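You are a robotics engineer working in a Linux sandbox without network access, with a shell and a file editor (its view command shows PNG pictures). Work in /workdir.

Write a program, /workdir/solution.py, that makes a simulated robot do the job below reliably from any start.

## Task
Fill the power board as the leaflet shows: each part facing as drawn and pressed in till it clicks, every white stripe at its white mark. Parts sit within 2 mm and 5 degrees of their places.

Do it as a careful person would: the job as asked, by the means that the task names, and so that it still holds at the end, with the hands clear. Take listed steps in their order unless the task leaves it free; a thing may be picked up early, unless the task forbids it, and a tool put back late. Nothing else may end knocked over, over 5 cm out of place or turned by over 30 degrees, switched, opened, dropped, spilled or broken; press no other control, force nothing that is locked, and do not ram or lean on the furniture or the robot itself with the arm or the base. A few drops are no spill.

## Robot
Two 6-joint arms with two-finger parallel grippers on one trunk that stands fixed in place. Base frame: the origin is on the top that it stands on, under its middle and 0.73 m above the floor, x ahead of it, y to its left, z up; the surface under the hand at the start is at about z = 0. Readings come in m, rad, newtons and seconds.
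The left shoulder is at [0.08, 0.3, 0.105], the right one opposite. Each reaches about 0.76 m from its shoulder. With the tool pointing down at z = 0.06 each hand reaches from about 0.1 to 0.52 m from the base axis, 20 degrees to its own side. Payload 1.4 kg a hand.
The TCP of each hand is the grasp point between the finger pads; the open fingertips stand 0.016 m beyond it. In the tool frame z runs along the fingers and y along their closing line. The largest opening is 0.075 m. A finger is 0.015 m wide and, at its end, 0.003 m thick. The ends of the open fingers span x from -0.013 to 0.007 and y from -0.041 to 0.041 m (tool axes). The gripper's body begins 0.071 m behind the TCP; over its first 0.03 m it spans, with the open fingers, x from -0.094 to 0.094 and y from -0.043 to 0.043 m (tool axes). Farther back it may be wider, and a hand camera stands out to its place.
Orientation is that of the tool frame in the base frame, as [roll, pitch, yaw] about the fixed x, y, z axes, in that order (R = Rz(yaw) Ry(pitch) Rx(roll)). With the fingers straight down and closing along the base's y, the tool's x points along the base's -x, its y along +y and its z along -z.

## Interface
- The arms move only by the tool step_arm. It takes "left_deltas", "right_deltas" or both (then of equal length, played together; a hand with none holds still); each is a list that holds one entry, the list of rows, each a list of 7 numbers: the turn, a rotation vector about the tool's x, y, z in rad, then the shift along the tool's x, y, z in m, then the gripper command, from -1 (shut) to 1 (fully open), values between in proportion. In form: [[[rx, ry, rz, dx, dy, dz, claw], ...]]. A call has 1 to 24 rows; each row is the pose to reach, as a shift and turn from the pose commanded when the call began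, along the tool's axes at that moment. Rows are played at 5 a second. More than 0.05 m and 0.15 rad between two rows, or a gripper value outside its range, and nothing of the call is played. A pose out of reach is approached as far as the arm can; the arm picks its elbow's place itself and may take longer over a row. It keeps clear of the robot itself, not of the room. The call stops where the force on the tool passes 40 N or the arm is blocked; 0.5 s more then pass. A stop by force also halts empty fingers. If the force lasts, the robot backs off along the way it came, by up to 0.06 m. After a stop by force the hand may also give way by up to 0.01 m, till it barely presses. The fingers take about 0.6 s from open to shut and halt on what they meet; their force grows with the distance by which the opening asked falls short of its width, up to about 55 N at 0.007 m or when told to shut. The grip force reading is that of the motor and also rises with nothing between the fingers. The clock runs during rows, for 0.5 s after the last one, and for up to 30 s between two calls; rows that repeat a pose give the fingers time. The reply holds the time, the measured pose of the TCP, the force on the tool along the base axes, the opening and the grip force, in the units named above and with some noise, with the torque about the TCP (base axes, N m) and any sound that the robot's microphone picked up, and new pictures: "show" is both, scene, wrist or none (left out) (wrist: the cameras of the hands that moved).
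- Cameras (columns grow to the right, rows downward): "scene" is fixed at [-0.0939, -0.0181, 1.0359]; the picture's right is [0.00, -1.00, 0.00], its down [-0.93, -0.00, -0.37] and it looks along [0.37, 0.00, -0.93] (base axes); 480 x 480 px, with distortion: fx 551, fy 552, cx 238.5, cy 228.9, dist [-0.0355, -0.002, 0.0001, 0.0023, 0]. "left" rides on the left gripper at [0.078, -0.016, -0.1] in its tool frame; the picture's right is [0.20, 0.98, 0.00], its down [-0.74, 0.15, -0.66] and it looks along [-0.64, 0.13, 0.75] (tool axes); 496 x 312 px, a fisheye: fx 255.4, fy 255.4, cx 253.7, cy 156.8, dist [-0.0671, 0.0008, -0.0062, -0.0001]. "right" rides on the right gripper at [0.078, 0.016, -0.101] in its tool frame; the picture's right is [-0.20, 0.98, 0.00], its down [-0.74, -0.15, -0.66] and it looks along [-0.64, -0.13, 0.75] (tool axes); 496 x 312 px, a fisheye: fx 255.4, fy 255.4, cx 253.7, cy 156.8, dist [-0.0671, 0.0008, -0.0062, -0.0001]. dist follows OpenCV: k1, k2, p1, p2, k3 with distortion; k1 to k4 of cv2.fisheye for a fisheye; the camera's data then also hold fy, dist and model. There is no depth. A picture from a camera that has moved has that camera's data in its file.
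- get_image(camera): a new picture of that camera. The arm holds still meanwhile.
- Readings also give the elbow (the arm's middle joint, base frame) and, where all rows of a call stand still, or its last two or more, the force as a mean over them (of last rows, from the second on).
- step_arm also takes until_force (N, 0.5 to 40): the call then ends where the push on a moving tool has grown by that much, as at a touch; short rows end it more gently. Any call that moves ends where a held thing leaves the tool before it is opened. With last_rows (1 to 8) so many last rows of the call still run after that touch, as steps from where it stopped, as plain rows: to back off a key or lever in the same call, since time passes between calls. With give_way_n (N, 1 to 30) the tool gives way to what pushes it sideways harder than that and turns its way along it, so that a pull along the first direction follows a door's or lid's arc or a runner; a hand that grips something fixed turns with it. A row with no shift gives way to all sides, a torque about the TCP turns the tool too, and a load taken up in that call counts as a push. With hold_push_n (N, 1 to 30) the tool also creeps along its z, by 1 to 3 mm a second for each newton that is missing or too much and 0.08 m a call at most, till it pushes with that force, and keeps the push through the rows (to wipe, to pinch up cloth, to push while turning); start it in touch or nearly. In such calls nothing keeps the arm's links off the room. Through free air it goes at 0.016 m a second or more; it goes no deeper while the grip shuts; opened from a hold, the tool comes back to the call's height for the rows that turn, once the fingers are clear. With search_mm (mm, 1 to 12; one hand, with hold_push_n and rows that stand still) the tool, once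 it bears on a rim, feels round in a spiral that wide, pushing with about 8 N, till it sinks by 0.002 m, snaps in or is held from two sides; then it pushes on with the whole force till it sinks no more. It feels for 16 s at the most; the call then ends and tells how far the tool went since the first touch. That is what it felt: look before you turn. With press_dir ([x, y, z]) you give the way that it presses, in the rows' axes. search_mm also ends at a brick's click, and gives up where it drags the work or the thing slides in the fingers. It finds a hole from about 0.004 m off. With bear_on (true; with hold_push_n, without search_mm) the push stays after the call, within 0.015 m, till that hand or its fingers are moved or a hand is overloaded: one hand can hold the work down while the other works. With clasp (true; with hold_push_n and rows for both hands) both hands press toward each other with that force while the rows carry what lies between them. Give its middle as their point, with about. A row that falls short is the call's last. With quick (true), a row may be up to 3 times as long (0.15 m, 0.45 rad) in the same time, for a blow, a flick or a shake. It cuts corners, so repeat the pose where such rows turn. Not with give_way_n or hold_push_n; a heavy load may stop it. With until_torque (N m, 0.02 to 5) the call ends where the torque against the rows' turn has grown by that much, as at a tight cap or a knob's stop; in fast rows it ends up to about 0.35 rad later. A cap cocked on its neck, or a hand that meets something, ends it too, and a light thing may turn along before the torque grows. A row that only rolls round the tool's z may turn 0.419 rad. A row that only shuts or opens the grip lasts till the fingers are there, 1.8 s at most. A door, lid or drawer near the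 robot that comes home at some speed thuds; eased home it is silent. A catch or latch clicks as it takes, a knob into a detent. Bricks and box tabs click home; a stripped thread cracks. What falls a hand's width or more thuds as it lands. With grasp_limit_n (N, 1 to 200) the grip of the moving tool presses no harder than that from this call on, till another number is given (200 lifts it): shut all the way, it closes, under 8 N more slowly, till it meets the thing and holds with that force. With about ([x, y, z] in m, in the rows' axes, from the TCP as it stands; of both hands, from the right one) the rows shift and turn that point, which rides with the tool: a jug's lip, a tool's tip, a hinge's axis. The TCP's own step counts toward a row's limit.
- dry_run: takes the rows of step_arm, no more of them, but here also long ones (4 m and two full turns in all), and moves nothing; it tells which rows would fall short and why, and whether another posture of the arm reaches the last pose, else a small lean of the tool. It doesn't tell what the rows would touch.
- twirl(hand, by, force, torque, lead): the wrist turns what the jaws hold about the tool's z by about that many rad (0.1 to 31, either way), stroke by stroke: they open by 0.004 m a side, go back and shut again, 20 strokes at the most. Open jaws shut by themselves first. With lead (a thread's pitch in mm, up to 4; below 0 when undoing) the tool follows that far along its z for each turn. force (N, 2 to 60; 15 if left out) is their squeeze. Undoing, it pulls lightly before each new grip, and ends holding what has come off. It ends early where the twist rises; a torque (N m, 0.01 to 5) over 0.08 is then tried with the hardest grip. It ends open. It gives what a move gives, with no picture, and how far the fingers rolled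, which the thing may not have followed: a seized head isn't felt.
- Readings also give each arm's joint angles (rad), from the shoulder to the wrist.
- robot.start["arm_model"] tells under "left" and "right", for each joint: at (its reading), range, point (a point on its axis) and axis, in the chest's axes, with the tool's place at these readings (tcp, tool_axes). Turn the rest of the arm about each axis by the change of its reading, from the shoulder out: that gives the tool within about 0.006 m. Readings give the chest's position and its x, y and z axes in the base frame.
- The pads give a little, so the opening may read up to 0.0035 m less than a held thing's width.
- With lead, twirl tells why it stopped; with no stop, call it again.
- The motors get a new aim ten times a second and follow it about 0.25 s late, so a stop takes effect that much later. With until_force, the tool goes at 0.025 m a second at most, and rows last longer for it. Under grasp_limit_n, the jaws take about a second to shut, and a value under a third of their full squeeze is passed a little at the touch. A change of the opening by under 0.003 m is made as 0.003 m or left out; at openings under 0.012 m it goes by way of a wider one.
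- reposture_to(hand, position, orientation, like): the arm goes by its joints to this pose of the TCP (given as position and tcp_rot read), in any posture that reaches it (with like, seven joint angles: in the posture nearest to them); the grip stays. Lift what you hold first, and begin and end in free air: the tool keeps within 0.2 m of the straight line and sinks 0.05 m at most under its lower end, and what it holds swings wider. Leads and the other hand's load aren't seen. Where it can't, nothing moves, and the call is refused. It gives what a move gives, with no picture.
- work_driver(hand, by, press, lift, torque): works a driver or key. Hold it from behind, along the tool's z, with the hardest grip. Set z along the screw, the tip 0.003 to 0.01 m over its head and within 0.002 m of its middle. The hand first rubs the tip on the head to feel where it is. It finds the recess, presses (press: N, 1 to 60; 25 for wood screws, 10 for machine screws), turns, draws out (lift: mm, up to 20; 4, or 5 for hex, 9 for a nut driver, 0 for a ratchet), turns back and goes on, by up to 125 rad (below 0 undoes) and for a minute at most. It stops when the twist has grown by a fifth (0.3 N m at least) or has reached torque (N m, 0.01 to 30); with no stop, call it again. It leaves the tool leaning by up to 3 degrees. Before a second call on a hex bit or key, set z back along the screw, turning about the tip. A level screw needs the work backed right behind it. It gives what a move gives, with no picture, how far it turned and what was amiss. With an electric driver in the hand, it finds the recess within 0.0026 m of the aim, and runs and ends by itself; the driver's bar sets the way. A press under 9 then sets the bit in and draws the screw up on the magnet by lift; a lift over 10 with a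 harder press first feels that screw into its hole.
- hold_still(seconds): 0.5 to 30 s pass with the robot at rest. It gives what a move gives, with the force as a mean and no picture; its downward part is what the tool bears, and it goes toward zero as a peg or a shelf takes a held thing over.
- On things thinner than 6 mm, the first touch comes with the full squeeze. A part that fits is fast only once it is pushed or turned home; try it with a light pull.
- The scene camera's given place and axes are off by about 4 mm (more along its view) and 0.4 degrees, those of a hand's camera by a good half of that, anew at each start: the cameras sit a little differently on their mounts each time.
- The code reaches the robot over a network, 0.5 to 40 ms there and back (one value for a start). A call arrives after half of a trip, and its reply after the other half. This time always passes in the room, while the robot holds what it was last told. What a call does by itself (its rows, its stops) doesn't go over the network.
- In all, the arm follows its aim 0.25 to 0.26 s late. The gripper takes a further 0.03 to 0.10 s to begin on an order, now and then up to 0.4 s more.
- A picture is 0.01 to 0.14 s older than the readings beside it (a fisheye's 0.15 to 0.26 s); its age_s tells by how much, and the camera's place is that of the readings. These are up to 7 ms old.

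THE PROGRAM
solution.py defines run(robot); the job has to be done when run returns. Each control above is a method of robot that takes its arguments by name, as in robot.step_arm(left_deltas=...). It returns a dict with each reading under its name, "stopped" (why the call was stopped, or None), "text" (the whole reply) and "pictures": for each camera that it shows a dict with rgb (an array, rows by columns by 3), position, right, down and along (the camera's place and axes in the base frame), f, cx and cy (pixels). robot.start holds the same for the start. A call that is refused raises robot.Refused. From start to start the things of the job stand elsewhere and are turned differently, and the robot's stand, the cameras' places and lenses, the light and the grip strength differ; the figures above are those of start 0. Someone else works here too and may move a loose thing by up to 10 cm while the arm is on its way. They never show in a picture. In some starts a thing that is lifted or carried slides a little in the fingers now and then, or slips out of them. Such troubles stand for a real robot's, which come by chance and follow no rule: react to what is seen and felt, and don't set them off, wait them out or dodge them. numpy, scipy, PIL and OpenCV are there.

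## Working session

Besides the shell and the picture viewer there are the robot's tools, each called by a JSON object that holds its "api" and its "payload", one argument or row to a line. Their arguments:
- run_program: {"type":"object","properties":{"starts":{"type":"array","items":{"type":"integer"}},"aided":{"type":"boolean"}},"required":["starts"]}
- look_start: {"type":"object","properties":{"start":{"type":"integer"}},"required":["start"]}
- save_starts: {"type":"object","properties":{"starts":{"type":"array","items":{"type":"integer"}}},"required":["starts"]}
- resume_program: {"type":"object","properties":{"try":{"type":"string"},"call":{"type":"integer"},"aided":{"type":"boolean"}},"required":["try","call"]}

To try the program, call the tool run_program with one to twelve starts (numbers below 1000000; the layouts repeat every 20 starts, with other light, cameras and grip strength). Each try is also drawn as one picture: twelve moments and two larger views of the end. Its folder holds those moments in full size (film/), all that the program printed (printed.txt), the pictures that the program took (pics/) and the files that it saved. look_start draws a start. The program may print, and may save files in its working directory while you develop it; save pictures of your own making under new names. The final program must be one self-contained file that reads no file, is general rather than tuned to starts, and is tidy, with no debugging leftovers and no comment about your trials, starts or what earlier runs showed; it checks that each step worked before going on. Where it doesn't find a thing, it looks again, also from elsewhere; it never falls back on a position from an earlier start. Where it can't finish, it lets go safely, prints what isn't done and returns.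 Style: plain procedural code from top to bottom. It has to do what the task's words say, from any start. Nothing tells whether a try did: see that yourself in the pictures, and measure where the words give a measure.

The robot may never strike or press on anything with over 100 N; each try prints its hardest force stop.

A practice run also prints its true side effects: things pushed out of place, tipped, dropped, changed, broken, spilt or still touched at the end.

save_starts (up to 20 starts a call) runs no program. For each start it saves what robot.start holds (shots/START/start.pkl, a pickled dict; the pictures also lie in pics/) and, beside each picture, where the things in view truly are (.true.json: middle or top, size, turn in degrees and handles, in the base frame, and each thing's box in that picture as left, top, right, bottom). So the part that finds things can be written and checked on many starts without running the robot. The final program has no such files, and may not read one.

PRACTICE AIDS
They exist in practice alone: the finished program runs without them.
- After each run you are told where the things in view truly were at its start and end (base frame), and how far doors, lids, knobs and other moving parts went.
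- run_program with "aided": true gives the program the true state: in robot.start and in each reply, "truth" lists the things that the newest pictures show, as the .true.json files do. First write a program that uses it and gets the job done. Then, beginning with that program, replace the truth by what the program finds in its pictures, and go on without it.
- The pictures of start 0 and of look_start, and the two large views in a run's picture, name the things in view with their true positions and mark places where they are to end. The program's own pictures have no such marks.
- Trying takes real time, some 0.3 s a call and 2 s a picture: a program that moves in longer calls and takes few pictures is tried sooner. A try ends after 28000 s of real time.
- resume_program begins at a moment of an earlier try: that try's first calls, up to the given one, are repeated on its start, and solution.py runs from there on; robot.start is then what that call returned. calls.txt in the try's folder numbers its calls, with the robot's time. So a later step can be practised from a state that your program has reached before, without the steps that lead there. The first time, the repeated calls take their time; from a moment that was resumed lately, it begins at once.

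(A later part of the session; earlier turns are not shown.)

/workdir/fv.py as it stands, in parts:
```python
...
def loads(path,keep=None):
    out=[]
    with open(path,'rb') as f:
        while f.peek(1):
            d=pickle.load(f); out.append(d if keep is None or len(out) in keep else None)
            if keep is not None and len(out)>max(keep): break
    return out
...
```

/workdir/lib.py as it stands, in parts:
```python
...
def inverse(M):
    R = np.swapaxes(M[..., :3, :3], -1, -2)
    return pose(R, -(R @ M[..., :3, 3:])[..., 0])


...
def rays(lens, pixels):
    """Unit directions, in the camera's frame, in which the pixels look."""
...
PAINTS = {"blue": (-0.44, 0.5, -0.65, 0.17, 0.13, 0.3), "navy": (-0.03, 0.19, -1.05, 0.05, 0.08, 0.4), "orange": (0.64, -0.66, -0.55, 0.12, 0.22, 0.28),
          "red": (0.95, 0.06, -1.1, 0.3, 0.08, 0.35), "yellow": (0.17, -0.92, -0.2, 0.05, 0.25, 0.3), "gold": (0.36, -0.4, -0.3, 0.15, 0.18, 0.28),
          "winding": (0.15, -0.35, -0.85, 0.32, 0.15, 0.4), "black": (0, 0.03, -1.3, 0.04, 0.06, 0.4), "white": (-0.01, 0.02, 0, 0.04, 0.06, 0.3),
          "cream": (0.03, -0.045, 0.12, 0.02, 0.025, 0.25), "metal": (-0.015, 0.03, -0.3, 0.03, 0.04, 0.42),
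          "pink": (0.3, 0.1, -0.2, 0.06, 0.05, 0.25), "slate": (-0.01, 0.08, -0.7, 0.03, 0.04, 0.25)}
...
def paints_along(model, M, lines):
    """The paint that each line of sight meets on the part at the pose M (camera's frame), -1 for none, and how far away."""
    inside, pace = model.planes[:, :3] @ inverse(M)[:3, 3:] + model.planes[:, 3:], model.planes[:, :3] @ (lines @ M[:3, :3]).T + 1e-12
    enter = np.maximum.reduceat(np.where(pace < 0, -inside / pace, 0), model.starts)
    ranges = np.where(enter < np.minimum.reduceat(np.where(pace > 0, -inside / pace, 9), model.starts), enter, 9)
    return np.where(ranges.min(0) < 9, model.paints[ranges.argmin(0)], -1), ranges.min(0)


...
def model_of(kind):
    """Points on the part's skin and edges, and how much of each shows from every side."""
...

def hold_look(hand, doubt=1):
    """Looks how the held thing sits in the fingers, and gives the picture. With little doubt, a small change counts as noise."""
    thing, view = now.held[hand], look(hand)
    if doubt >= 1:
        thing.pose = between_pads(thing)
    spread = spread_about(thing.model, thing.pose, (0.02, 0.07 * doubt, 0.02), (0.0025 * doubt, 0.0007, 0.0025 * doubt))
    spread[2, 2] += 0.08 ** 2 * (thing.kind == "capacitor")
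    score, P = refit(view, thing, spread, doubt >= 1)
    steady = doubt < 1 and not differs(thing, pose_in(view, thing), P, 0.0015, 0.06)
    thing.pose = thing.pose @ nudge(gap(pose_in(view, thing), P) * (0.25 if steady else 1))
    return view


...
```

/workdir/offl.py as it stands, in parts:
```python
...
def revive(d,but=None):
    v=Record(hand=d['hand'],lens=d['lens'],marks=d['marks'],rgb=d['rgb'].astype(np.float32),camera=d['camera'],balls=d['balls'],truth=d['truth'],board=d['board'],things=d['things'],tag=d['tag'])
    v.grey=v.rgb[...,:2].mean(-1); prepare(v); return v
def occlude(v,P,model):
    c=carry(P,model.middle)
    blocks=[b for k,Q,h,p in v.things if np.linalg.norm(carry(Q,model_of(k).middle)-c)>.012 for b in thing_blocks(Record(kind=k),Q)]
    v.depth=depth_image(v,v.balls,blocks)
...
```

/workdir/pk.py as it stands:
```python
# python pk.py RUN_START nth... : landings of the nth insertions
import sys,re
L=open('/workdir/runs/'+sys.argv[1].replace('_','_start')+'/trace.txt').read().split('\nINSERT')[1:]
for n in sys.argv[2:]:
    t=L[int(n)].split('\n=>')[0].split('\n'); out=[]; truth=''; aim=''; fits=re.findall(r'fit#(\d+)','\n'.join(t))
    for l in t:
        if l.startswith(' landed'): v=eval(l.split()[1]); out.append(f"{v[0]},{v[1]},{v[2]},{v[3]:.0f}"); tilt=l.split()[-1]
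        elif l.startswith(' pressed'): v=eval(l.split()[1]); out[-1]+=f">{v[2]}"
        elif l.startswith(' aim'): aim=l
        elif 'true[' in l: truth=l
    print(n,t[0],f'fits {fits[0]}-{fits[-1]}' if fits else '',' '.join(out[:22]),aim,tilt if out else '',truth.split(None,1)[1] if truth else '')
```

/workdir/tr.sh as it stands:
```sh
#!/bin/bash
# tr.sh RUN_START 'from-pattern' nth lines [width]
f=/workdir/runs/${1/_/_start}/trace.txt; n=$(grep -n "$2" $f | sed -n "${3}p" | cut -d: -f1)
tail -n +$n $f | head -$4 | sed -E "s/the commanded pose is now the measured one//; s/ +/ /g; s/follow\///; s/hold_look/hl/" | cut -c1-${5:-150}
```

```bash
cd /workdir && python pk.py 019_0 2 3; python pk.py 019_48 3 4; python pk.py 019_5 4; python pk.py 019_50 1; ./tr.sh 019_0 ^INSERT 3 75 170
```

```text
2  left rectifier 420.5 fits 60-67 -2.6,0.2,4.5,-5>1.4 -3.2,0.2,4.6,-6>0.6 -2.3,-1.1,2.6,-11>-1.7  aim [0.2,0.0,-0.2,0.1] [8,82] recti s0.61 t[-0.1,0.8,0.0] d[0.2,0.1,-0.3]  true[3,3,7]y-91t1
3  left rectifier 472.2 fits 68-80 -1.1,1.1,4.5,1>1.5 -0.4,0.9,4.7,-2>0.4 -0.6,0.4,4.9,-4>0.5 -0.9,-0.1,4.9,-6>0.6 -0.6,-0.5,4.9,-0>1.1 -0.3,-0.9,5.0,-1  aim [0.6,-0.0,-0.1,1.2] [12,12] recti s0.52 t[-0.0,0.7,0.2] d[-0.2,0.1,-0.2]  true[0,0,0]y-90t1
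3  right rectifier 425.9 fits 44-44    recti s0.75 t[0.1,6.6,0.4] d[-3.1,0.2,-3.8] [0.0,-3.62,-6.08,-7.0] true[0,0,-1]y-90t3
4  right rectifier 431.6 fits 45-58 -1.7,-1.4,3.9,1>3.9 1.1,-0.2,0.7,0>-0.1 1.3,0.2,0.6,1>0.1 1.1,0.0,0.7,0>0.2 1.1,0.5,0.8,-0>0.2 0.9,0.7,2.8,2>0.1  aim [-0.5,0.1,1.4,2.4] [-5,5] recti s0.19 t[-0.2,0.1,0.0] d[-0.1,-0.1,0.0]  true[0,-1,0]y-90t1
4  right capacitor 608.2 fits 79-103 0.3,-0.1,5.3,2>4.4 -4.4,-3.1,4.3,-13 -3.2,-2.2,4.4,-3>3.9 -2.9,-2.7,4.4,-6>3.9 -2.4,-1.8,4.5,-0>3.3 2.1,-0.1,5.5,16>2.9 0.7,-0.0,5.2,4>2.9 -1.1,-0.6,3.4,6>2.7 -1.0,-0.3,3.3,2>2.6 2.1,0.8,2.7,-18>1.8 0.1,0.0,4.7,10>2.0 0.4,-0.1,4.6,2>2.3  aim [0.1,-0.1,-0.2,7.6] [-18,17] capac s0.63 t[0.8,-0.1,-1.1] d[0.2,0.7,0.6]  true[0,0,1]y-95t1
1  left choke 257.6 fits 19-39 0.3,0.5,1.9,2>1.7 0.2,-2.3,-1.3,-6>-2.7 -4.7,2.4,1.6,0 -0.1,-1.4,-2.1,-3>-2.8 -1.3,-1.1,3.1,1>3.1 -0.7,1.5,3.0,2>3.0 -4.6,0.9,2.9,4 -1.6,-1.0,3.1,4>3.0 -2.1,-1.0,3.2,4>3.2 -0.4,0.3,3.2,4>3.2 1.4,-1.4,-0.3,-2  aim [0.6,-0.9,-1.5,-1.1] [16,16] choke s0.77 t[-0.7,0.5,0.1] d[-0.1,-0.3,-0.2]  true[0,2,1]y89t2
INSERT left rectifier 420.5
 424.3 travel r p[299.8,-420.8,169.6] e[-3,-19,17,-14,10,15] f[2.6,-1.2,2.3] w61.6
 427.0 travel l p[390.6,-70.9,123.8] e[-3,11,-5,9,16,14] f[-3.8,5.5,-3.3] w49.1
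 view#81 left m52 hl/insert
 fit#60 recti s0.90 t[-0.1,1.2,0.6] d[-0.1,-0.3,0.1] [0.0,-7.0,-7.0,-7.0] true[0,0,-1]y-90t2
 430.0 glide l p[389.2,-69.4,73.6] e[5,-40,18,-20,16,8] f[5.0,-5.5,0.2] w49.1
 view#82 left m39 hl/insert
 fit#61 recti s0.66 t[0.0,0.3,-0.1] d[-0.2,0.0,-0.1] true[0,-1,-1]y-90t1
 aim [-0.0,-0.0,0.0,-0.5]
 433.2 peck/insert l p[387.7,-70.5,68.3] e[-7,36,-23,12,-10,-8] f[-4.1,4.8,-0.1] w49.1
 view#83 left m35 hl/offset_from
 fit#62 recti s0.52 t[-0.3,2.9,0.2] d[-0.9,0.1,-0.7] true[1,0,0]y-90t0
 landed [-2.6,0.2,4.5,-4.6] tilt [2,16]
 434.7 push/press l p[387.1,-71.0,67.2] e[-1,60,40,27,-13,0] f[-0.9,-0.4,10.8] w49.1
 436.1 push/press l p[385.9,-71.4,65.9] e[0,95,49,54,-27,2] f[-0.1,-0.2,15.9] w49.1
 view#84 left m0 hl/offset_from
 fit#63 recti s0.57 t[-0.0,-0.9,0.2] d[0.1,-0.0,0.0] true[2,1,3]y-90t0
 pressed [-4.6,-1.2,1.4,-9.2] tilt [-1,20]
 437.6 push/press l p[384.3,-71.3,64.0] e[0,124,67,73,-43,1] f[0.1,1.0,20.7] w49.1
 438.9 push/press l p[382.0,-70.5,61.2] e[1,150,88,89,-59,2] f[-0.9,0.9,24.8] w49.1
 440.2 push/press l p[381.4,-70.2,55.7] e[3,166,106,109,-73,1] f[0.5,0.3,27.8] w49.1
 441.5 push/press stopped in row 4 (left hand): the arm was blocked; ['stops so far: 1','stopped in row 4 (left hand): the arm was blocked; the commanded pose is now the 
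 442.8 push/press ['stops so far: 1'] l p[385.8,-71.9,67.7] e[0,-7,0,-2,1,1] f[2.1,-2.9,4.0] w49.1
 443.9 glide ['stops so far: 1'] l p[385.8,-71.8,68.4] e[0,18,-27,23,1,1] f[-4.1,6.4,0.1] w49.1
 aim [0.2,0.0,-0.1,0.0]
 446.8 peck/insert ['stops so far: 1'] l p[386.8,-71.2,67.7] e[-10,32,-17,0,-1,-6] f[-5.1,6.9,3.5] w49.1
 view#85 left m36 hl/offset_from
 fit#64 recti s0.56 t[0.2,2.2,0.2] d[-1.2,0.1,0.1] true[2,0,0]y-90t1
 landed [-3.2,0.2,4.6,-5.7] tilt [8,25]
 448.4 push/press ['stops so far: 1'] l p[384.1,-73.7,66.6] e[-5,60,40,26,-12,0] f[0.3,-1.1,16.4] w49.1
 449.7 push/press ['stops so far: 1'] l p[383.5,-73.4,65.1] e[-1,95,48,51,-31,3] f[-1.1,3.7,18.7] w49.1
 view#86 left m0 hl/offset_from
 fit#65 recti s0.64 t[0.3,1.2,0.2] d[-0.9,0.1,0.2] true[6,3,4]y-90t1
 pressed [-7.9,-2.9,0.6,-14.8] tilt [7,38]
 451.3 push/press ['stops so far: 1'] l p[382.6,-71.9,62.2] e[2,119,71,64,-47,3] f[-2.0,1.9,22.3] w49.1
 452.6 push/press ['stops so far: 1'] l p[380.7,-71.5,56.0] e[1,147,79,94,-61,2] f[0.6,0.7,28.0] w49.1
 453.9 push/press stopped in row 4 (left hand): the arm was blocked; ['stops so far: 2','stopped in row 4 (left hand): the arm was blocked; the commanded pose is now the 
 455.2 push/press ['stops so far: 2'] l p[385.8,-71.8,67.9] e[1,-6,0,-2,1,0] f[1.6,0.8,3.1] w49.1
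 456.3 glide ['stops so far: 2'] l p[385.9,-72.0,68.5] e[0,12,-16,14,0,1] f[-3.5,7.0,-0.2] w49.1
 aim [0.1,0.0,-0.1,0.1]
 459.4 peck/insert ['stops so far: 2'] l p[387.5,-72.7,68.3] e[-12,19,9,-21,1,-5] f[-3.7,3.5,6.0] w49.1
 view#87 left m34 hl/offset_from
 fit#66 recti s0.54 t[-0.3,3.4,-0.1] d[1.5,-0.1,-2.3] true[-1,0,2]y-91t1
 landed [-2.3,-1.1,2.6,-10.8] tilt [8,82]
 460.9 push/press ['stops so far: 2'] l p[384.7,-74.5,66.6] e[-4,61,39,26,-12,3] f[-1.1,0.9,13.7] w49.1
 462.2 push/press ['stops so far: 2'] l p[384.2,-74.8,65.0] e[-1,90,57,47,-33,2] f[-0.7,1.6,18.8] w49.1
 view#88 left m0 hl/offset_from
 fit#67 recti s0.61 t[-0.1,0.8,0.0] d[0.2,0.1,-0.3] true[3,3,7]y-91t1
 pressed [-6.6,-4.2,-1.7,-20.4] tilt [9,96]
 463.8 push/press ['stops so far: 2'] l p[382.6,-73.4,62.0] e[1,120,70,63,-50,2] f[-1.4,3.0,23.0] w49.1
 465.1 push/press ['stops so far: 2'] l p[381.7,-72.7,56.2] e[2,141,93,83,-65,5] f[0.0,0.8,28.4] w49.1
 466.3 push/press stopped in row 4 (left hand): the arm was blocked; ['stops so far: 3','stopped in row 4 (left hand): the arm was blocked; the commanded pose is now the 
 467.6 push/press ['stops so far: 3'] l p[386.7,-72.8,67.6] e[1,-6,0,-2,-1,0] f[-1.2,3.2,1.5] w49.1
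 468.9 glide ['stops so far: 3'] l p[386.9,-73.2,68.6] e[1,12,-23,21,0,0] f[-2.5,4.6,0.3] w49.1
 aim [0.2,0.0,-0.2,0.1]
 468.9 peck/insert row 1 steps farther than a row can; nothing moved ['stops so far: 3'] l p[386.9,-73.2,68.6] e[1,12,-23,21,0,0] f[-2.5,4.6,0.3] w49.1
 470.5 glide ['stops so far: 3'] l p[384.8,-72.1,68.6] e[1,-6,-20,9,5,1] f[-3.4,6.7,-2.9] w49.1
 472.2 glide ['stops so far: 3'] l p[385.9,-73.6,107.0] e[-4,-2,-17,12,19,2] f[-1.4,1.4,-0.3] w49.1
=> Il!4
 way left 1 10.5 direct w49 hold5.0
INSERT left rectifier 472.2
 474.7 travel ['stops so far: 3'] l p[385.5,-68.5,128.5] e[5,-21,-7,-5,17,13] f[3.8,-4.4,2.0] w49.1
 view#89 left m47 hl/insert
 fit#68 recti s0.81 t[-0.0,1.0,0.8] d[0.2,-0.3,-0.4] [0.0,-7.0,-7.0,-7.0] true[-1,0,3]y-90t5
 477.5 glide ['stops so far: 3'] l p[385.3,-69.1,76.8] e[6,-31,6,-14,18,12] f[3.8,-6.6,0.7] w49.1
 view#90 left m32 hl/insert
 fit#69 recti s0.65 t[-0.2,-5.0,0.2] d[-0.8,0.0,2.4] true[0,0,0]y-90t6
 aim [0.0,0.0,0.0,0.2]
 480.6 peck/insert ['stops so far: 3'] l p[387.4,-70.3,68.3] e[3,33,-18,8,13,10] f[-4.2,6.2,-0.6] w49.1
 view#91 left m34 hl/offset_from
 fit#70 recti s0.50 t[-0.2,-0.1,-0.2] d[-1.1,-0.2,0.4] true[1,0,0]y-90t1
 landed [-1.1,1.1,4.5,0.6] tilt [5,1]
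 482.2 push/press ['stops so far: 3'] l p[387.6,-69.9,67.2] e[3,63,29,34,-15,2] f[2.0,-3.6,12.8] w49.1
 483.5 push/press ['stops so far: 3'] l p[385.7,-71.3,65.9] e[0,90,53,53,-31,1] f[-0.4,0.3,15.2] w49.1
 view#92 left m0 hl/offset_from
```

```bash
cd /workdir && ./tr.sh 019_48 ^INSERT 5 95 150 | grep -v "glide\|aim"; grep -h -B2 "^ pressed" runs/019_start*/trace.txt | grep view | awk '{print $3}' | sort | uniq -c | sort -k1 -n -r | head -20 | tr '\n' ' '
```

```text
INSERT right rectifier 431.6
 433.9 travel r p[391.7,-71.0,135.3] e[4,-26,4,-4,13,12] f[-1.8,-1.4,-2.7] w49.0
 view#74 right m35 hl/insert
 fit#45 recti s0.78 t[0.2,0.5,0.2] d[0.3,0.0,-0.7] [0.0,-3.09,-7.0,-7.0] true[0,0,0]y-90t0
 view#75 right m31 hl/insert
 fit#46 recti s0.33 t[0.3,-0.3,-0.2] d[-0.1,0.2,0.4] true[0,0,0]y-90t0
 439.9 peck/insert r p[390.8,-72.9,73.7] e[-4,33,-20,9,-8,-8] f[-5.1,-2.1,0.5] w49.0
 view#76 right m27 hl/offset_from
 fit#47 recti s0.26 t[-0.1,0.0,0.0] d[0.2,-0.1,-0.2] true[-1,0,1]y-90t0
 landed [-1.7,-1.4,3.9,1.1] tilt [-1,7]
 441.6 push/press r p[390.5,-72.4,73.1] e[-2,43,35,-11,6,1] f[2.5,2.6,11.0] w49.0
 442.9 push/press r p[390.0,-71.7,72.1] e[-2,71,43,-12,10,0] f[-0.6,-1.1,14.1] w49.0
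 view#77 right m27 hl/offset_from
 fit#48 recti s0.25 t[0.0,-0.2,0.1] d[0.1,-0.1,0.1] true[-1,0,1]y-90t0
 pressed [-1.6,-1.2,3.9,3.1] tilt [-2,11]
 444.7 push/press r p[390.8,-72.7,74.2] e[1,1,1,-3,1,1] f[-2.1,-3.0,0.1] w49.0
 449.0 peck/insert r p[393.6,-71.3,70.5] e[-5,21,-13,5,-11,-9] f[-5.0,-2.8,-1.0] w49.0
 view#78 right m29 hl/offset_from
 fit#49 recti s0.21 t[0.4,0.0,-0.1] d[-0.3,0.2,0.4] true[0,0,0]y-90t1
 landed [1.1,-0.2,0.7,0.1] tilt [-6,11]
 450.6 push/press r p[393.9,-71.6,69.2] e[-1,46,29,-7,5,1] f[-0.6,-1.0,8.3] w49.0
 451.9 push/press r p[393.8,-71.4,68.3] e[0,71,44,-14,11,1] f[-1.2,-1.6,12.9] w49.0
 view#79 right m28 hl/offset_from
 fit#50 recti s0.21 t[0.1,0.1,-0.1] d[-0.2,0.1,0.3] true[0,0,0]y-90t1
 pressed [1.2,-0.0,-0.1,0.9] tilt [-6,14]
 453.6 push/press r p[393.8,-71.1,70.7] e[0,2,0,-3,1,0] f[-1.9,-1.9,1.0] w49.0
 457.9 peck/insert r p[393.9,-70.7,70.7] e[-7,22,-14,5,-13,-10] f[-1.9,-0.1,0.4] w49.0
 view#80 right m29 hl/offset_from
 fit#51 recti s0.19 t[0.2,0.1,-0.1] d[-0.2,0.1,0.3] true[0,0,0]y-90t1
 landed [1.3,0.2,0.6,1.4] tilt [-7,8]
 459.6 push/press r p[394.0,-71.3,69.2] e[0,46,29,-7,5,0] f[0.5,1.0,7.7] w49.0
 460.9 push/press r p[393.6,-70.9,68.3] e[-1,72,43,-13,9,1] f[-2.6,-2.0,13.2] w49.0
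 view#81 right m28 hl/offset_from
 fit#52 recti s0.21 t[0.1,-0.0,-0.2] d[-0.1,0.1,0.2] true[0,0,0]y-90t1
 pressed [1.0,0.3,0.1,0.1] tilt [-9,12]
 462.6 push/press r p[393.7,-71.0,70.7] e[0,2,-1,-3,2,0] f[-1.7,-0.6,1.9] w49.0
 466.9 peck/insert r p[393.9,-71.6,70.5] e[-3,18,-14,8,-8,-6] f[-4.9,-3.2,-1.8] w49.0
 view#82 right m29 hl/offset_from
 fit#53 recti s0.21 t[0.2,0.0,-0.1] d[-0.2,0.2,0.3] true[0,0,0]y-90t1
 landed [1.1,0.0,0.7,0.1] tilt [-3,11]
 468.4 push/press r p[394.1,-72.0,69.5] e[0,47,28,-7,5,0] f[1.2,1.3,8.7] w49.0
 469.8 push/press r p[393.5,-70.9,68.4] e[-2,70,45,-14,11,1] f[-0.4,0.7,13.5] w49.0
 view#83 right m28 hl/offset_from
 fit#54 recti s0.20 t[-0.0,-0.0,-0.1] d[-0.1,0.0,0.1] true[0,0,0]y-90t1
 pressed [1.1,0.2,0.2,0.6] tilt [-4,14]
 471.4 push/press r p[394.5,-72.6,70.8] e[2,2,-2,-3,1,0] f[-0.4,-0.3,1.0] w49.0
 475.8 peck/insert r p[393.6,-70.5,70.8] e[-4,18,-16,11,-10,-7] f[-4.6,-2.8,-1.5] w49.0
 view#84 right m29 hl/offset_from
 fit#55 recti s0.19 t[0.1,-0.1,-0.0] d[0.0,0.0,0.0] true[0,-1,0]y-90t1
 landed [1.1,0.5,0.8,-0.1] tilt [-4,8]
 477.4 push/press r p[394.1,-71.1,69.3] e[0,46,29,-6,4,0] f[1.3,1.1,10.1] w49.0
 478.7 push/press r p[393.9,-71.3,68.2] e[0,72,43,-14,10,1] f[0.5,0.4,13.9] w49.0
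 view#85 right m28 hl/offset_from
 fit#56 recti s0.19 t[0.0,-0.0,-0.0] d[-0.0,0.0,0.1] true[0,-1,0]y-90t1
 pressed [0.9,0.5,0.2,-0.7] tilt [-7,11]
 480.5 push/press r p[393.6,-71.0,70.8] e[0,2,-1,-3,2,0] f[-2.7,-1.9,-1.3] w49.0
 485.0 peck/insert r p[393.3,-70.3,72.5] e[-5,18,-12,10,-13,-10] f[-4.5,-1.9,-1.2] w49.0
 view#86 right m29 hl/offset_from
 fit#57 recti s0.21 t[0.1,-0.0,-0.0] d[-0.0,0.0,0.0] true[0,0,0]y-90t1
 landed [0.9,0.7,2.8,1.9] tilt [-5,5]
 486.6 push/press r p[393.7,-70.6,69.2] e[-1,43,26,-2,2,1] f[1.5,0.1,9.9] w49.0
 488.0 push/press r p[393.9,-70.9,68.0] e[0,70,44,-13,9,1] f[-1.2,0.2,13.7] w49.0
 view#87 right m29 hl/offset_from
 fit#58 recti s0.19 t[-0.2,0.1,0.0] d[-0.1,-0.1,0.0] true[0,-1,0]y-90t1
 pressed [1.0,0.5,0.1,1.6] tilt [-10,9]
 489.6 push/press ['heard: snap'] r p[393.9,-71.2,66.3] e[1,96,54,-16,15,2] f[0.8,1.1,20.0] w49.0
 490.9 push/press r p[393.9,-71.3,69.4] e[1,3,-1,-4,3,2] f[-0.8,-1.3,-0.3] w49.0
 492.2 grip/let_go r p[393.9,-71.3,69.5] e[1,3,-1,-4,3,2] f[-0.4,-0.5,0.1] w57.9
=> Ir6
FILL 9 capacitor
EXAMINE capacitor 495.3 [348,338,18]
 497.9 travel l p[320.0,351.1,110.5] e[-3,5,14,-10,-13,15] f[1.1,0.2,2.0] w60.5
 view#88 left m0 examine/take_stock
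 503.0 travel l p[323.6,301.6,94.0] e[5,11,12,-11,19,-7] f[0.0,0.3,1.9] w60.5
 view#89 left m7 examine/take_stock
=> E1.4 [349,338,17] [ 0. -6.5 -7. -7. ]
 fit#59 examine
EXAMINE capacitor 503.0 [276,325,18]
 507.3 travel l p[268.5,337.9,110.9] e[-8,6,-17,8,-13,2] f[-2.3,-1.0,-2.1] w60.5
 view#90 left m1 examine/take_stock
 511.5 travel l p[291.2,320.1,117.7] e[-4,9,-17,12,6,9] f[-2.5,-1.9,-1.7] w60.5
      9 m0       8 m63       8 m40       6 m62       6 m28       5 m41       5 m37       5 m36       4 m39       4 m34       4 m31       4 m16       3 m60       3 m43       3 m42       3 m35       3 m26       3 m20       2 m64       2 m61 
```

```bash
cd /workdir && grep -n -B22 "^LOSE" runs/019_start0/trace.txt | sed -E "s/\['stops so far: [0-9]+'\]//; s/ +/ /g; s/follow\///; s/hold_look/hl/" | cut -c1-160; grep -n -B12 "^LOSE" runs/019_start27/trace.txt | sed -E "s/\['stops so far: [0-9]+'\]//; s/ +/ /g; s/follow\///; s/hold_look/hl/" | cut -c1-200
```

```text
582- way right 0 None
583-PICK left capacitor 582.6
584- 587.3 grip/pick l p[366.5,314.0,107.9] e[-7,-14,11,-11,-15,7] f[3.8,-0.3,1.3] w49.1
585- 589.9 travel l p[389.6,304.8,74.8] e[6,14,-14,8,11,-11] f[-5.9,-0.1,-2.2] w49.1
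586- view#108 left m0 pick/next_step
587- fit#84 capac s1.09 t[1.1,0.2,1.0] d[-0.5,0.9,-0.7] [-2.9,-7.0] true[0,-1,2]y48t90
588- 592.6 glide l p[388.7,306.0,49.8] e[-7,17,10,-5,-16,-12] f[-0.8,-0.5,1.9] w49.1
589- settle [0.2,0.3,-0.1][-0.3,0.0,0.4] -> [0.2,0.3,-0.1][-0.3,0.0,0.4]
590- view#109 left m0 pick/next_step
591- fit#85 capac s1.07 t[0.3,-0.3,0.5] d[1.0,0.3,0.3] [-6.96,-7.0] true[-1,-1,1]y48t90
592- 595.9 glide l p[387.6,307.4,29.3] e[-4,17,9,-7,-11,-9] f[-0.5,-0.1,2.4] w49.1
593- settle [-0.0,-0.2,-0.1][-0.5,-0.7,0.5] -> [-0.0,-0.2,-0.1][-0.5,-0.7,0.5]
594- 597.6 glide l p[388.0,307.4,24.6] e[6,17,7,-4,13,10] f[0.4,0.4,0.8] w49.1
595- 598.9 grip/close_on l p[388.1,307.3,24.2] e[6,16,7,-3,13,10] f[-0.1,-0.1,4.6] w33.8
596- 600.4 glide l p[387.3,307.7,35.3] e[5,-26,-24,20,8,6] f[-0.7,0.2,-3.1] w33.8
597- 601.9 glide l p[388.5,307.7,72.5] e[-4,-23,-23,21,-12,-9] f[1.4,-0.5,-3.0] w33.8
598- view#110 left m0 hl/pick
599- fit#86 capac s0.68 t[-0.2,-0.3,-0.2] d[0.3,0.3,0.9] [-7.0,-7.0] true[0,-1,0]y-116t90
600-=> Pl
601- way left 1 6.2 over w34 hold5.0 take w35 hold4.2
602-HAND_OVER left capacitor 601.9
603- 605.2 grip/hand_over r p[298.8,-421.7,168.8] e[0,1,-1,0,0,0] f[-0.4,-0.4,-0.3] w48.6
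604:LOSE capacitor
--
750- way right 0 None
751-PICK left capacitor 751.3
752- 755.6 grip/pick l p[520.3,278.9,74.4] e[-4,20,-11,5,-13,9] f[-7.1,-1.1,-2.2] w48.7
753- 757.3 travel l p[514.1,290.5,75.1] e[-1,-27,13,-13,-17,-9] f[5.9,1.3,0.6] w48.7
754- view#132 left m0 pick/next_step
755- fit#102 capac s1.31 t[0.1,-0.0,0.3] d[1.0,-0.9,1.2] [-2.92,-5.42] true[-1,0,1]y100t90
756- 760.3 glide l p[516.0,287.0,50.1] e[4,17,19,-17,-15,11] f[-0.4,0.8,2.0] w48.7
757- settle [0.4,-0.2,0.1][-0.7,-0.6,0.1] -> [0.4,-0.2,0.1][-0.7,-0.6,0.1]
758- view#133 left m0 pick/next_step
759- fit#103 capac s1.31 t[0.4,-0.1,-0.1] d[-0.3,0.1,-0.3] [-3.63,-4.22] true[-1,0,1]y100t90
760- 763.3 glide l p[516.5,281.2,29.4] e[5,21,10,-10,-16,8] f[-1.0,0.5,2.3] w48.7
761- settle [0.1,-0.1,0.3][0.3,-0.8,-0.1] -> [0.1,-0.1,0.3][0.3,-0.8,-0.1]
762- 765.0 glide l p[515.4,280.0,26.8] e[7,22,12,-18,16,9] f[-0.4,1.3,3.7] w48.6
763- 766.3 grip/close_on l p[515.6,280.1,26.3] e[7,23,8,-14,16,9] f[-2.3,0.8,3.1] w33.9
764- 767.8 glide l p[514.8,280.5,37.5] e[5,-36,-13,7,6,9] f[-0.1,0.6,-3.6] w33.9
765- 769.3 glide l p[515.2,279.7,74.7] e[-4,-34,-15,8,-21,7] f[-0.1,-0.6,-3.5] w33.9
766- view#134 left m0 hl/pick
767- fit#104 capac s1.23 t[-0.4,-1.0,-1.6] d[0.3,-1.0,-1.1] [-3.97,-3.77] true[0,0,0]y-125t90
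768-=> Pl
769- way left 1 5.9 over w34 hold5.0 take w35 hold4.2
770-HAND_OVER left capacitor 769.3
771- 772.2 grip/hand_over r p[300.4,-420.0,169.2] e[-4,-20,17,-14,-7,-6] f[1.8,-1.5,0.5] w48.7
772:LOSE capacitor
743- fit#102 contr s0.59 t[-0.0,-6.7,1.1] d[-3.7,1.9,0.5] [0.0,-1.89,-2.22,-4.1] true[8,4,5]y142t46
744- 788.5 glide r p[172.7,-133.4,147.0] e[14,-5,18,-17,26,1] f[0.6,0.9,2.0] w24.6
745- settle [0.2,0.5,0.3][0.4,1.1,-0.1] -> [0.2,0.5,0.3][0.4,1.1,-0.1]
746- view#138 right m0 hand_over/next_step
747- fit#103 contr s0.16 t[-0.9,0.1,0.6] d[0.5,-1.7,-2.6] [0.0,-0.83,-5.23,-2.42] true[4,8,8]y142t46
748- 790.7 glide r p[187.7,-126.7,134.8] e[-2,13,-10,-37,-13,-7] f[-3.8,-3.4,-0.1] w24.6
749- 792.0 settle r p[187.1,-125.5,132.8] e[-4,18,-9,-34,-20,-7] f[-1.9,-4.8,0.8] w24.6
750- 793.1 settle r p[187.6,-124.9,131.8] e[-2,17,-7,-33,-18,15] f[-4.3,-3.6,0.9] w24.6
751- 794.2 settle r p[188.2,-124.8,131.3] e[1,13,-6,-28,-14,12] f[-1.4,-5.6,1.2] w24.6
752- 795.4 settle r p[188.4,-124.5,131.2] e[1,9,-5,-28,-19,-16] f[-3.6,-4.5,0.8] w24.6
753- 796.5 settle r p[188.9,-125.0,131.2] e[3,9,-4,-29,-19,-14] f[-3.3,-3.4,1.3] w24.6
754- settle [-0.2,-0.3,-0.1][-2.3,1.1,4.4] -> [1.1,-0.5,-0.3][-2.2,0.1,0.3]
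755:LOSE control card
```

```bash
cd /workdir && grep -n -A4 "^LOSE" runs/019_start0/trace.txt runs/019_start27/trace.txt -h | sed -E "s/\['stops so far: [0-9]+'\]//; s/ +/ /g; s/follow\///; s/hold_look/hl/" | cut -c1-330; ls runs/019_start0; grep -n "60[5-9]\.\|77[2-6]\." runs/019_start0/calls.txt | cut -c1-250 | head
```

```text
604:LOSE capacitor
605- 606.9 travel slip ['stops so far: 8','stopped in row 5 (left hand): the held thing left the tool; the commanded pose is now the measured one'] l p[294.8,70.8,108.1] e[0,0,0,0,0,0] f[3.8,-1.4,1.0] w0.0
606-=> HlSLIP
607- 608.2 grip/fill l p[294.6,70.1,107.8] e[-1,-1,0,2,0,-2] f[-0.1,-0.4,-0.5] w20.0
608- 609.7 glide l p[295.3,70.3,122.3] e[0,-18,-18,14,0,0] f[0.6,-0.9,-2.1] w20.0
--
772:LOSE capacitor
773- 774.3 travel slip ['heard: thud','stops so far: 8','stopped in row 7 (left hand): the held thing left the tool; the commanded pose is now the measured one'] l p[217.0,141.8,134.5] e[0,0,0,0,0,0] f[1.7,1.5,1.1] w0.0
774-=> HlSLIP
775- 775.6 grip/fill l p[217.8,141.9,134.8] e[1,-2,2,1,0,0] f[-0.6,0.3,-0.2] w20.0
776- 777.1 glide l p[217.4,141.9,149.9] e[1,-3,-18,12,1,2] f[-0.5,0.8,-3.1] w20.0
--
755:LOSE control card
756- 797.9 grip/close_on slip ['stops so far: 2','stopped in row 1 (left hand): the held thing left the tool; the commanded pose is now the measured one'] r p[187.8,-118.7,134.0] e[0,0,0,0,0,0] f[-0.2,-0.8,-0.8] w0.0
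757-=> HlSLIP
758- 799.3 grip/fill l p[204.0,-98.1,126.9] e[-1,1,-1,0,-1,0] f[0.1,-0.6,-0.4] w20.0
759- 800.8 glide l p[206.1,-98.9,143.8] e[2,0,-16,14,0,1] f[-3.1,2.7,-3.5] w20.0
calls.txt
film
film.png
fits.pkl
pics
printed.txt
solution.py
trace.txt
views.pkl
396:396 605.2 s step_arm
397:397 606.9 s step_arm
398:398 608.2 s step_arm
399:399 609.7 s step_arm
495:495 772.2 s step_arm
496:496 774.3 s step_arm
497:497 775.6 s step_arm
```

```bash
cd /workdir && grep -E "^PICK|^=> P|fit#|^EXAM|way" runs/019_start0/trace.txt | sed -n '/control card/,$p' | head -48 | cut -c1-140
```

```text
EXAMINE control card 189.3 [165,-114,6]
  fit#11 examine
 way left 339 5.8 over w40 hold4.8 take w54 hold3.8
 way right 634 5.7 over w40 hold4.8 take w54 hold5.1
PICK right control card 199.2
  fit#12 contr s0.33 t[-0.2,0.2,0.1] d[0.6,-0.4,0.1] [0.0,-7.0,-7.0,-7.0] true[-1,0,-2]y-45t90
  fit#13 fuse s0.90 t[-0.4,0.0,-0.7] d[-0.0,1.2,-0.0]  true[0,0,-1]y118t0
=> Pr?
EXAMINE control card 203.9 [165,-114,8]
  fit#14 examine
 way left 320 5.7 over w40 hold4.8 take w54 hold3.8
 way right 612 5.6 over w40 hold4.8 take w54 hold5.1
PICK right control card 214.0
  fit#15 termi s0.70 t[-0.2,-0.8,0.5] d[0.9,5.3,-0.4]  true[2,-6,2]y64t90
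  fit#16 contr s0.31 t[-0.4,0.3,0.6] d[0.8,-0.9,0.7] [0.0,-7.0,-6.8,-7.0] true[-1,0,-1]y-45t90
  fit#17 fuse s0.93 t[-0.1,0.0,0.4] d[0.1,0.2,0.1]  true[0,0,-1]y118t0
=> Pr?
EXAMINE control card 218.8 [165,-113,7]
  fit#18 examine
 way left 343 5.7 over w40 hold4.8 take w54 hold3.8
 way right 642 5.5 over w40 hold4.8 take w54 hold5.1
PICK right control card 227.9
  fit#19 contr s0.36 t[0.3,0.2,0.5] d[0.8,-0.6,0.1] [0.0,-7.0,-7.0,-7.0] true[-1,0,-2]y-45t90
  fit#20 fuse s0.92 t[-0.2,0.1,-0.1] d[0.1,-0.2,0.1]  true[0,0,-1]y118t0
=> Pr?
EXAMINE control card 232.2 [165,-114,8]
  fit#21 examine
 way left 323 5.9 over w40 hold4.8 take w54 hold3.8
 way right 613 5.5 over w40 hold4.8 take w54 hold5.1
PICK right control card 239.1
  fit#22 contr s0.29 t[-0.1,-0.5,0.1] d[0.5,-0.4,0.9] [0.0,-7.0,-6.46,-7.0] true[-1,0,-2]y-45t90
  fit#23 fuse s0.92 t[0.0,0.0,-0.0] d[0.2,0.1,0.1]  true[0,0,-1]y118t0
=> Pr?
EXAMINE control card 246.0 [165,-114,7]
  fit#24 examine
 way left 374 5.7 over w40 hold4.8 take w54 hold3.8
 way right 749 5.6 over w40 hold4.8 take w54 hold5.1
PICK right control card 255.5
  fit#25 contr s0.32 t[0.3,-1.0,1.0] d[1.3,-0.7,-0.7] [0.0,-7.0,-6.64,-7.0] true[-2,0,-2]y-45t90
  fit#26 fuse s0.91 t[-0.3,-0.0,0.3] d[0.1,-0.0,0.0]  true[0,0,-1]y118t0
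=> Pr?
EXAMINE control card 260.1 [165,-114,9]
  fit#27 examine
 way left 329 5.7 over w40 hold4.8 take w54 hold3.8
 way right 633 5.6 over w40 hold4.8 take w54 hold5.1
PICK right control card 267.5
  fit#28 contr s0.28 t[-0.5,-0.7,0.8] d[1.4,-0.5,0.3] [0.0,-7.0,-6.41,-7.0] true[-1,0,-2]y-45t90
  fit#29 fuse s0.87 t[0.1,0.0,0.3] d[-0.2,-0.1,0.1]  true[0,0,-1]y118t0
```

```bash
cd /workdir && PYTHONPATH=.:$PYTHONPATH python fv.py 019_0 12 14 16 19 62 019_48 45 46 49 55 019_27 26 27 28 29 30 31
```

```text
(no output)
```

View /workdir/v/a.png

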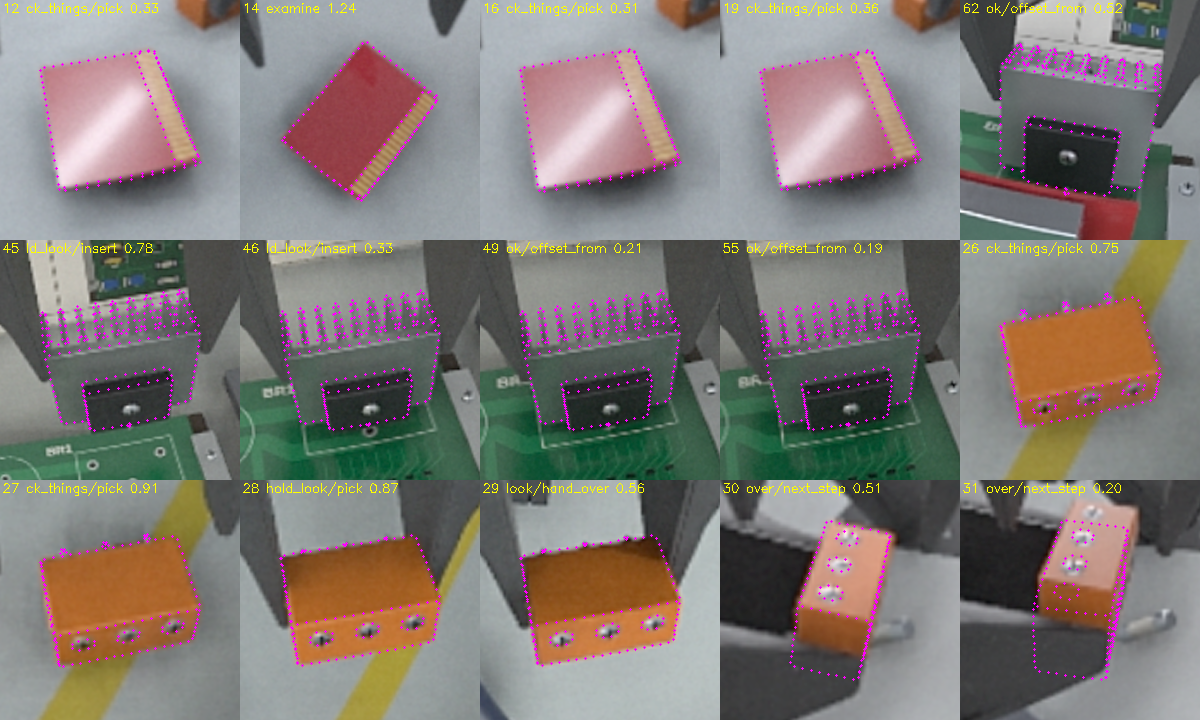

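```bash
cd /workdir && cat offl.py ed.py two.sh mfit.py | head -150; du -sh runs; df -h /workdir | tail -1
```

```text
# offline helpers: rebuild logged views
from dev import *
def stream(path):
    with open(path,'rb') as f:
        while f.peek(1):
            try: yield pickle.load(f)
            except EOFError: return
def revive(d,but=None):
    v=Record(hand=d['hand'],lens=d['lens'],marks=d['marks'],rgb=d['rgb'].astype(np.float32),camera=d['camera'],balls=d['balls'],truth=d['truth'],board=d['board'],things=d['things'],tag=d['tag'])
    v.grey=v.rgb[...,:2].mean(-1); prepare(v); return v
def occlude(v,P,model):
    c=carry(P,model.middle)
    blocks=[b for k,Q,h,p in v.things if np.linalg.norm(carry(Q,model_of(k).middle)-c)>.012 for b in thing_blocks(Record(kind=k),Q)]
    v.depth=depth_image(v,v.balls,blocks)
def true_flip(v,kind,P):
    """index of the flip of P that agrees with the truth, or None"""
    m=model_of(kind); c=carry(P,m.middle); T=[t for t in v.truth if KIND.get(t['name'])==kind]
    if not T: return None
    t=min(T,key=lambda t:np.linalg.norm(t['centre']-c))
    if np.linalg.norm(t['centre']-c)>.015: return None
    Q=P@flips_of(kind)
    yaw=np.degrees(np.arctan2(-Q[:,1,1],-Q[:,0,1])); tilt=np.degrees(np.arccos(Q[:,2,2].clip(-1,1)))
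    e=abs((yaw-t['yaw']+180)%360-180)*np.hypot(Q[:,0,1],Q[:,1,1])+abs(tilt-t['tilt'])*2
    if t['centre'][2]<.024 and abs(t['tilt']-90)<3: e=e+30*(Q[:,2,0]<0)
    o=np.argsort(e)
    return o[0] if e[o[0]]<25 and e[o[1]]-e[o[0]]>20 else None
def survey(run):
    """views of a logged survey, and the true things"""
    V=[]
    for vd in stream(f"runs/{run.replace('_','_start')}/views.pkl"):
        if not any(w in vd['tag'] for w in('find_board','learn_arm','run','sweep')): break
        V.append(vd)
    set_errors(V[-1]['errors']); now.things=[]; now.chance=np.random.default_rng(0); now.unseen=[]; now.lost=[]
    T={}
    for vd in V:
        for t in vd['truth']: T[t['name'],tuple(np.round(t['centre'],2))]=t
    B=true_board(list(T.values())); truth=[]
    for t in T.values():
        if t['name'] in KIND and all(np.linalg.norm(np.subtract(t['centre'],o['centre']))>.01 for o in truth): truth.append(t)
    truth=[Record(kind=KIND[t['name']],t=t,P=board_pose()@inverse(B)@true_pose(t),c=carry(board_pose()@inverse(B),np.array(t['centre']))) for t in truth]
    views=[]
    for vd in V[1:]:
        v=revive(vd); v.camera=board_pose()@inverse(vd['board'])@vd['camera']; v.raw=vd; views.append(v)
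    return views,truth
RUNS='017_0 017_4 017_5 017_6 017_7 017_10 018_21 018_22 018_23 018_28 018_29 018_31 018_32 018_33 018_35 018_36 018_38 018_39'.split()
def sub(f,a,b,n=None):
    f=__import__('glob').glob('/workdir/src/'+f+'*')[0] if f[0].isdigit() else '/workdir/'+f
    s=open(f).read(); assert a in s,(f,a); assert n is not None or s.count(a)==1,('many',f,a); open(f,'w').write(s.replace(a,b))
def swap(f,name,new):
    import re
    f=__import__('glob').glob('/workdir/src/'+f+'*')[0]; s=open(f).read()
    m=re.search(r'^(@cache\n)?def '+name+r'\(.*?(?=\n\n\n|\Z)',s,re.S|re.M); assert m,name
    tail=s[m.end():]; new=new.strip('\n')
    open(f,'w').write(s[:m.start()]+new+(tail if new and tail else '\n' if new else tail.lstrip('\n')))
#!/bin/bash
for i in 0 1; do OMP_NUM_THREADS=1 OPENBLAS_NUM_THREADS=1 PYTHONPATH=.:$PYTHONPATH python $1 $i $2 > /tmp/o$i 2>&1 & done; wait; cat /tmp/o0 /tmp/o1
# fit model dimensions to logged views with truth
from offl import *
import lib,glob,sys,fv,show
def edge_model(kind,shape):
    planes,edge=[],[]
    for paint,points in shape:
        faces,tri,normals,edges=solid(points*MM); planes.append(faces)
        for a,b,one,other in edges:
            n=int(np.linalg.norm(b-a)/.002+.7)
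            edge+=[[*a+(b-a)*(i+.5)/n,*unit(b-a),*one,*other] for i in range(n)]
    edge=np.array(edge); c=np.concatenate([p for _,p in shape])*MM
    return Record(kind=kind,corners=c,middle=(c.min(0)+c.max(0))/2,planes=np.concatenate(planes),starts=np.cumsum([0]+[len(p) for p in planes[:-1]]),edge=edge[:,:3],along=edge[:,3:6],beside=edge[:,6:12].reshape(-1,2,3),sharp=(edge[:,6:9]*edge[:,9:12]).sum(1)<.5)
def gather(kind,runs,per=3,tags=('insert','offset_from')):
    out=[]
    for d in runs:
        F=[f for f in loads(d+'/fits.pkl') if f['kind']==kind]; want={f['n']:f for f in F}; got=[]; T={}
        for n,vd in enumerate(stream(d+'/views.pkl')):
            T.update({t['name']:t for t in vd['truth']})
            if n in want and any(t in vd['tag'] for t in tags) and vd['marks']>=20: got.append((vd,want[n]))
        B=true_board(list(T.values()))
        for vd,f in got[:per]:
            c=carry(f['P'],model_of(kind).middle); ts=[t for t in vd['truth'] if KIND.get(t['name'])==kind]
            if not ts: continue
            t=min(ts,key=lambda t:np.linalg.norm(t['centre']-c))
            v=Record(lens=vd['lens'],rgb=vd['rgb'].astype(np.float32),camera=vd['camera'],raw=vd); v.depth=depth_image(v,vd['balls'],[])
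            out.append(Record(v=v,P=f['P'],t=t,c=carry(vd['board']@inverse(B),np.array(t['centre'])),name=d.split('/')[1].replace('start','')))
    return out
def draw(o,m,size=400):
    v=o.v; C=inverse(v.camera); px=project(v.lens,carry(C@o.P,m.corners)); c=(px.min(0)+px.max(0))/2; h=np.ptp(px,axis=0).max()/2*1.25
    k=size/(2*h); M=np.array([[-k,0,k*(c[0]+h)],[0,-k,k*(c[1]+h)]]); im=(255*(cv2.warpAffine(v.rgb,M,(size,size),flags=cv2.INTER_CUBIC).clip(0,255)/255)**.75).astype(np.uint8)
    for q in project(v.lens,carry(C@o.P,m.edge[showing_edges(m,inverse(C@o.P)[:3,3])]))@M[:,:2].T+M[:,2]: cv2.circle(im,np.round(q).clip(-9,999).astype(int),1,(255,0,255),-1)
    return im
def fit(kind,make,p,obs,rounds=(3,3,2,2,1.5,1.5),sd=2.):
    p=np.array(p,float); p0=p.copy()
    for reach in rounds:
        m=edge_model(kind,make(*p)); D=[]
        for i in range(len(p)):
            q=p.copy(); q[i]+=1e-3; m2=edge_model(kind,make(*q)); k=np.linalg.norm(m.edge[:,None]-m2.edge,axis=2)+1e-4*np.linalg.norm(m.beside.sum(1)[:,None]-m2.beside.sum(1),axis=2); d=(m2.edge[k.argmin(1)]-m.edge)/1e-3; D.append(d*(abs(d).max(1,keepdims=True)<.0025))
        D=np.stack(D,-1); A=np.eye(len(p))/sd**2; b=(p0-p)/sd**2; keep=[]; res=[]
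        for o in obs:
            M=inverse(o.v.camera)@o.P; miss,J,clear=edge_misses(o.v,m,M,reach); sh=showing_edges(m,inverse(M)[:3,3])
            Jp=np.einsum('ni,nij->nj',J[:,3:],D[sh]); w=clear/(1+(miss/(.45*reach))**2)**2/.8**2
            Jc=o.P[:3,:3]@motion_jacobian(m.middle); e=o.c-carry(o.P,m.middle)
            H=J.T*w@J+Jc.T@Jc/.0005**2+np.diag([100]*3+[1]*3); g=J.T*w@miss+Jc.T@e/.0005**2; C=J.T*w@Jp
            A+=Jp.T*w@Jp-C.T@np.linalg.solve(H,C); b+=Jp.T*w@miss-C.T@np.linalg.solve(H,g); keep.append((H,g,C)); res.append(np.sqrt((w*miss**2).sum()/w.sum()))
        dp=np.linalg.solve(A,b); p+=dp
        for o,(H,g,C) in zip(obs,keep): o.P=o.P@nudge(np.linalg.solve(H,g-C@dp))
        print(reach,p.round(1),np.mean(res).round(2))
    print('sd',np.sqrt(np.diag(np.linalg.inv(A))).round(2))
    return p,edge_model(kind,make(*p))
def free_errors(m,obs,S):
    E=[]
    for o in obs:
        P=fit_edges(o.v,m,o.P,S)[0]; E.append(np.r_[(o.c-carry(P,m.middle))*1000,np.degrees(np.arccos(P[2,2]))-o.t['tilt']])
    print('free fit errors mean',np.mean(E,0).round(1),'sd',np.std(E,0).round(1))
3.9G	runs
/dev/vda        252G  6.0G   76G   8% /
```

```bash
cd /workdir && cat > /tmp/g.py <<'E'
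from offl import *
import fv
for run,i in (('019_start0',12),('019_start27',31),('019_start27',29),('019_start48',49)):
    f=loads(f'runs/{run}/fits.pkl')[i]; vd=fv.loads(f'runs/{run}/views.pkl',[f['n']])[-1]; v=revive(vd); m=model_of(f['kind']); occlude(v,f['P'],m)
    M=inverse(v.camera)@f['P']; px=np.stack(np.meshgrid(np.arange(496),np.arange(312)),-1).reshape(-1,2).astype(float)
    paint,rng=paints_along(m,M,rays(v.lens,px)); ok=ndimage.binary_erosion(((paint==m.paints[0])&(v.depth.ravel()>rng-.002)).reshape(312,496),iterations=2)
    T=v.tone[ok]; T=T[np.argsort(T[:,2])]
    print(run,f['kind'],PAINTS[list(PAINTS)[m.paints[0]]][:3]); print(np.array([c.mean(0) for c in np.array_split(T,9)]).round(2).T)
def glare(mean,a,g):
    log=np.log(np.exp(g*(mean[2]+np.array([mean[0],0,mean[1]])))+a)/g
    return np.round([log[0]-log[1],log[2]-log[1],log[1]],2)
for g in (1,2.2):
  for p in('red','orange'): print(g,p,[glare(PAINTS[p],a,g).tolist() for a in(.15,.4,1,2)])
E
PYTHONPATH=.:$PYTHONPATH python /tmp/g.py
```

```text
019_start0 control card (0.95, 0.06, -1.1)
[[ 0.53  0.45  0.41  0.37  0.33  0.28  0.23  0.19  0.16]
 [ 0.02  0.02  0.02  0.02  0.01  0.01  0.01  0.    0.  ]
 [-0.54 -0.39 -0.32 -0.25 -0.17 -0.09  0.03  0.15  0.21]]
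019_start27 terminal block (0.64, -0.66, -0.55)
[[ 0.18  0.22  0.35  0.64  0.68  0.45  0.34  0.32  0.29]
 [-0.1  -0.22 -0.38 -0.76 -0.81 -0.31 -0.15 -0.14 -0.12]
 [-1.33 -1.2  -1.15 -1.06 -0.93 -0.51 -0.22 -0.17 -0.12]]
019_start27 terminal block (0.64, -0.66, -0.55)
[[ 0.7   0.71  0.71  0.72  0.71  0.71  0.7   0.66  0.65]
 [-0.93 -1.06 -1.08 -1.1  -1.09 -1.08 -0.93 -0.72 -0.74]
 [-1.34 -1.06 -1.01 -0.97 -0.94 -0.91 -0.74 -0.48 -0.43]]
019_start48 rectifier (-0.015, 0.03, -0.3)
[[-0.17 -0.15 -0.16 -0.17 -0.17 -0.16 -0.11 -0.04 -0.03]
 [-0.05 -0.04 -0.04 -0.05 -0.05 -0.04 -0.02  0.01  0.02]
 [-0.71 -0.64 -0.61 -0.58 -0.56 -0.54 -0.5  -0.4  -0.23]]
1 red [[0.74, 0.04, -0.73], [0.54, 0.03, -0.31], [0.33, 0.02, 0.29], [0.2, 0.01, 0.85]]
1 orange [[0.54, -0.48, -0.32], [0.42, -0.34, -0.02], [0.28, -0.19, 0.46], [0.18, -0.11, 0.95]]
2.2 red [[0.59, 0.02, -0.65], [0.38, 0.01, -0.33], [0.21, 0.01, 0.04], [0.12, 0.0, 0.33]]
2.2 orange [[0.51, -0.32, -0.36], [0.38, -0.18, -0.16], [0.24, -0.09, 0.12], [0.15, -0.05, 0.38]]
```

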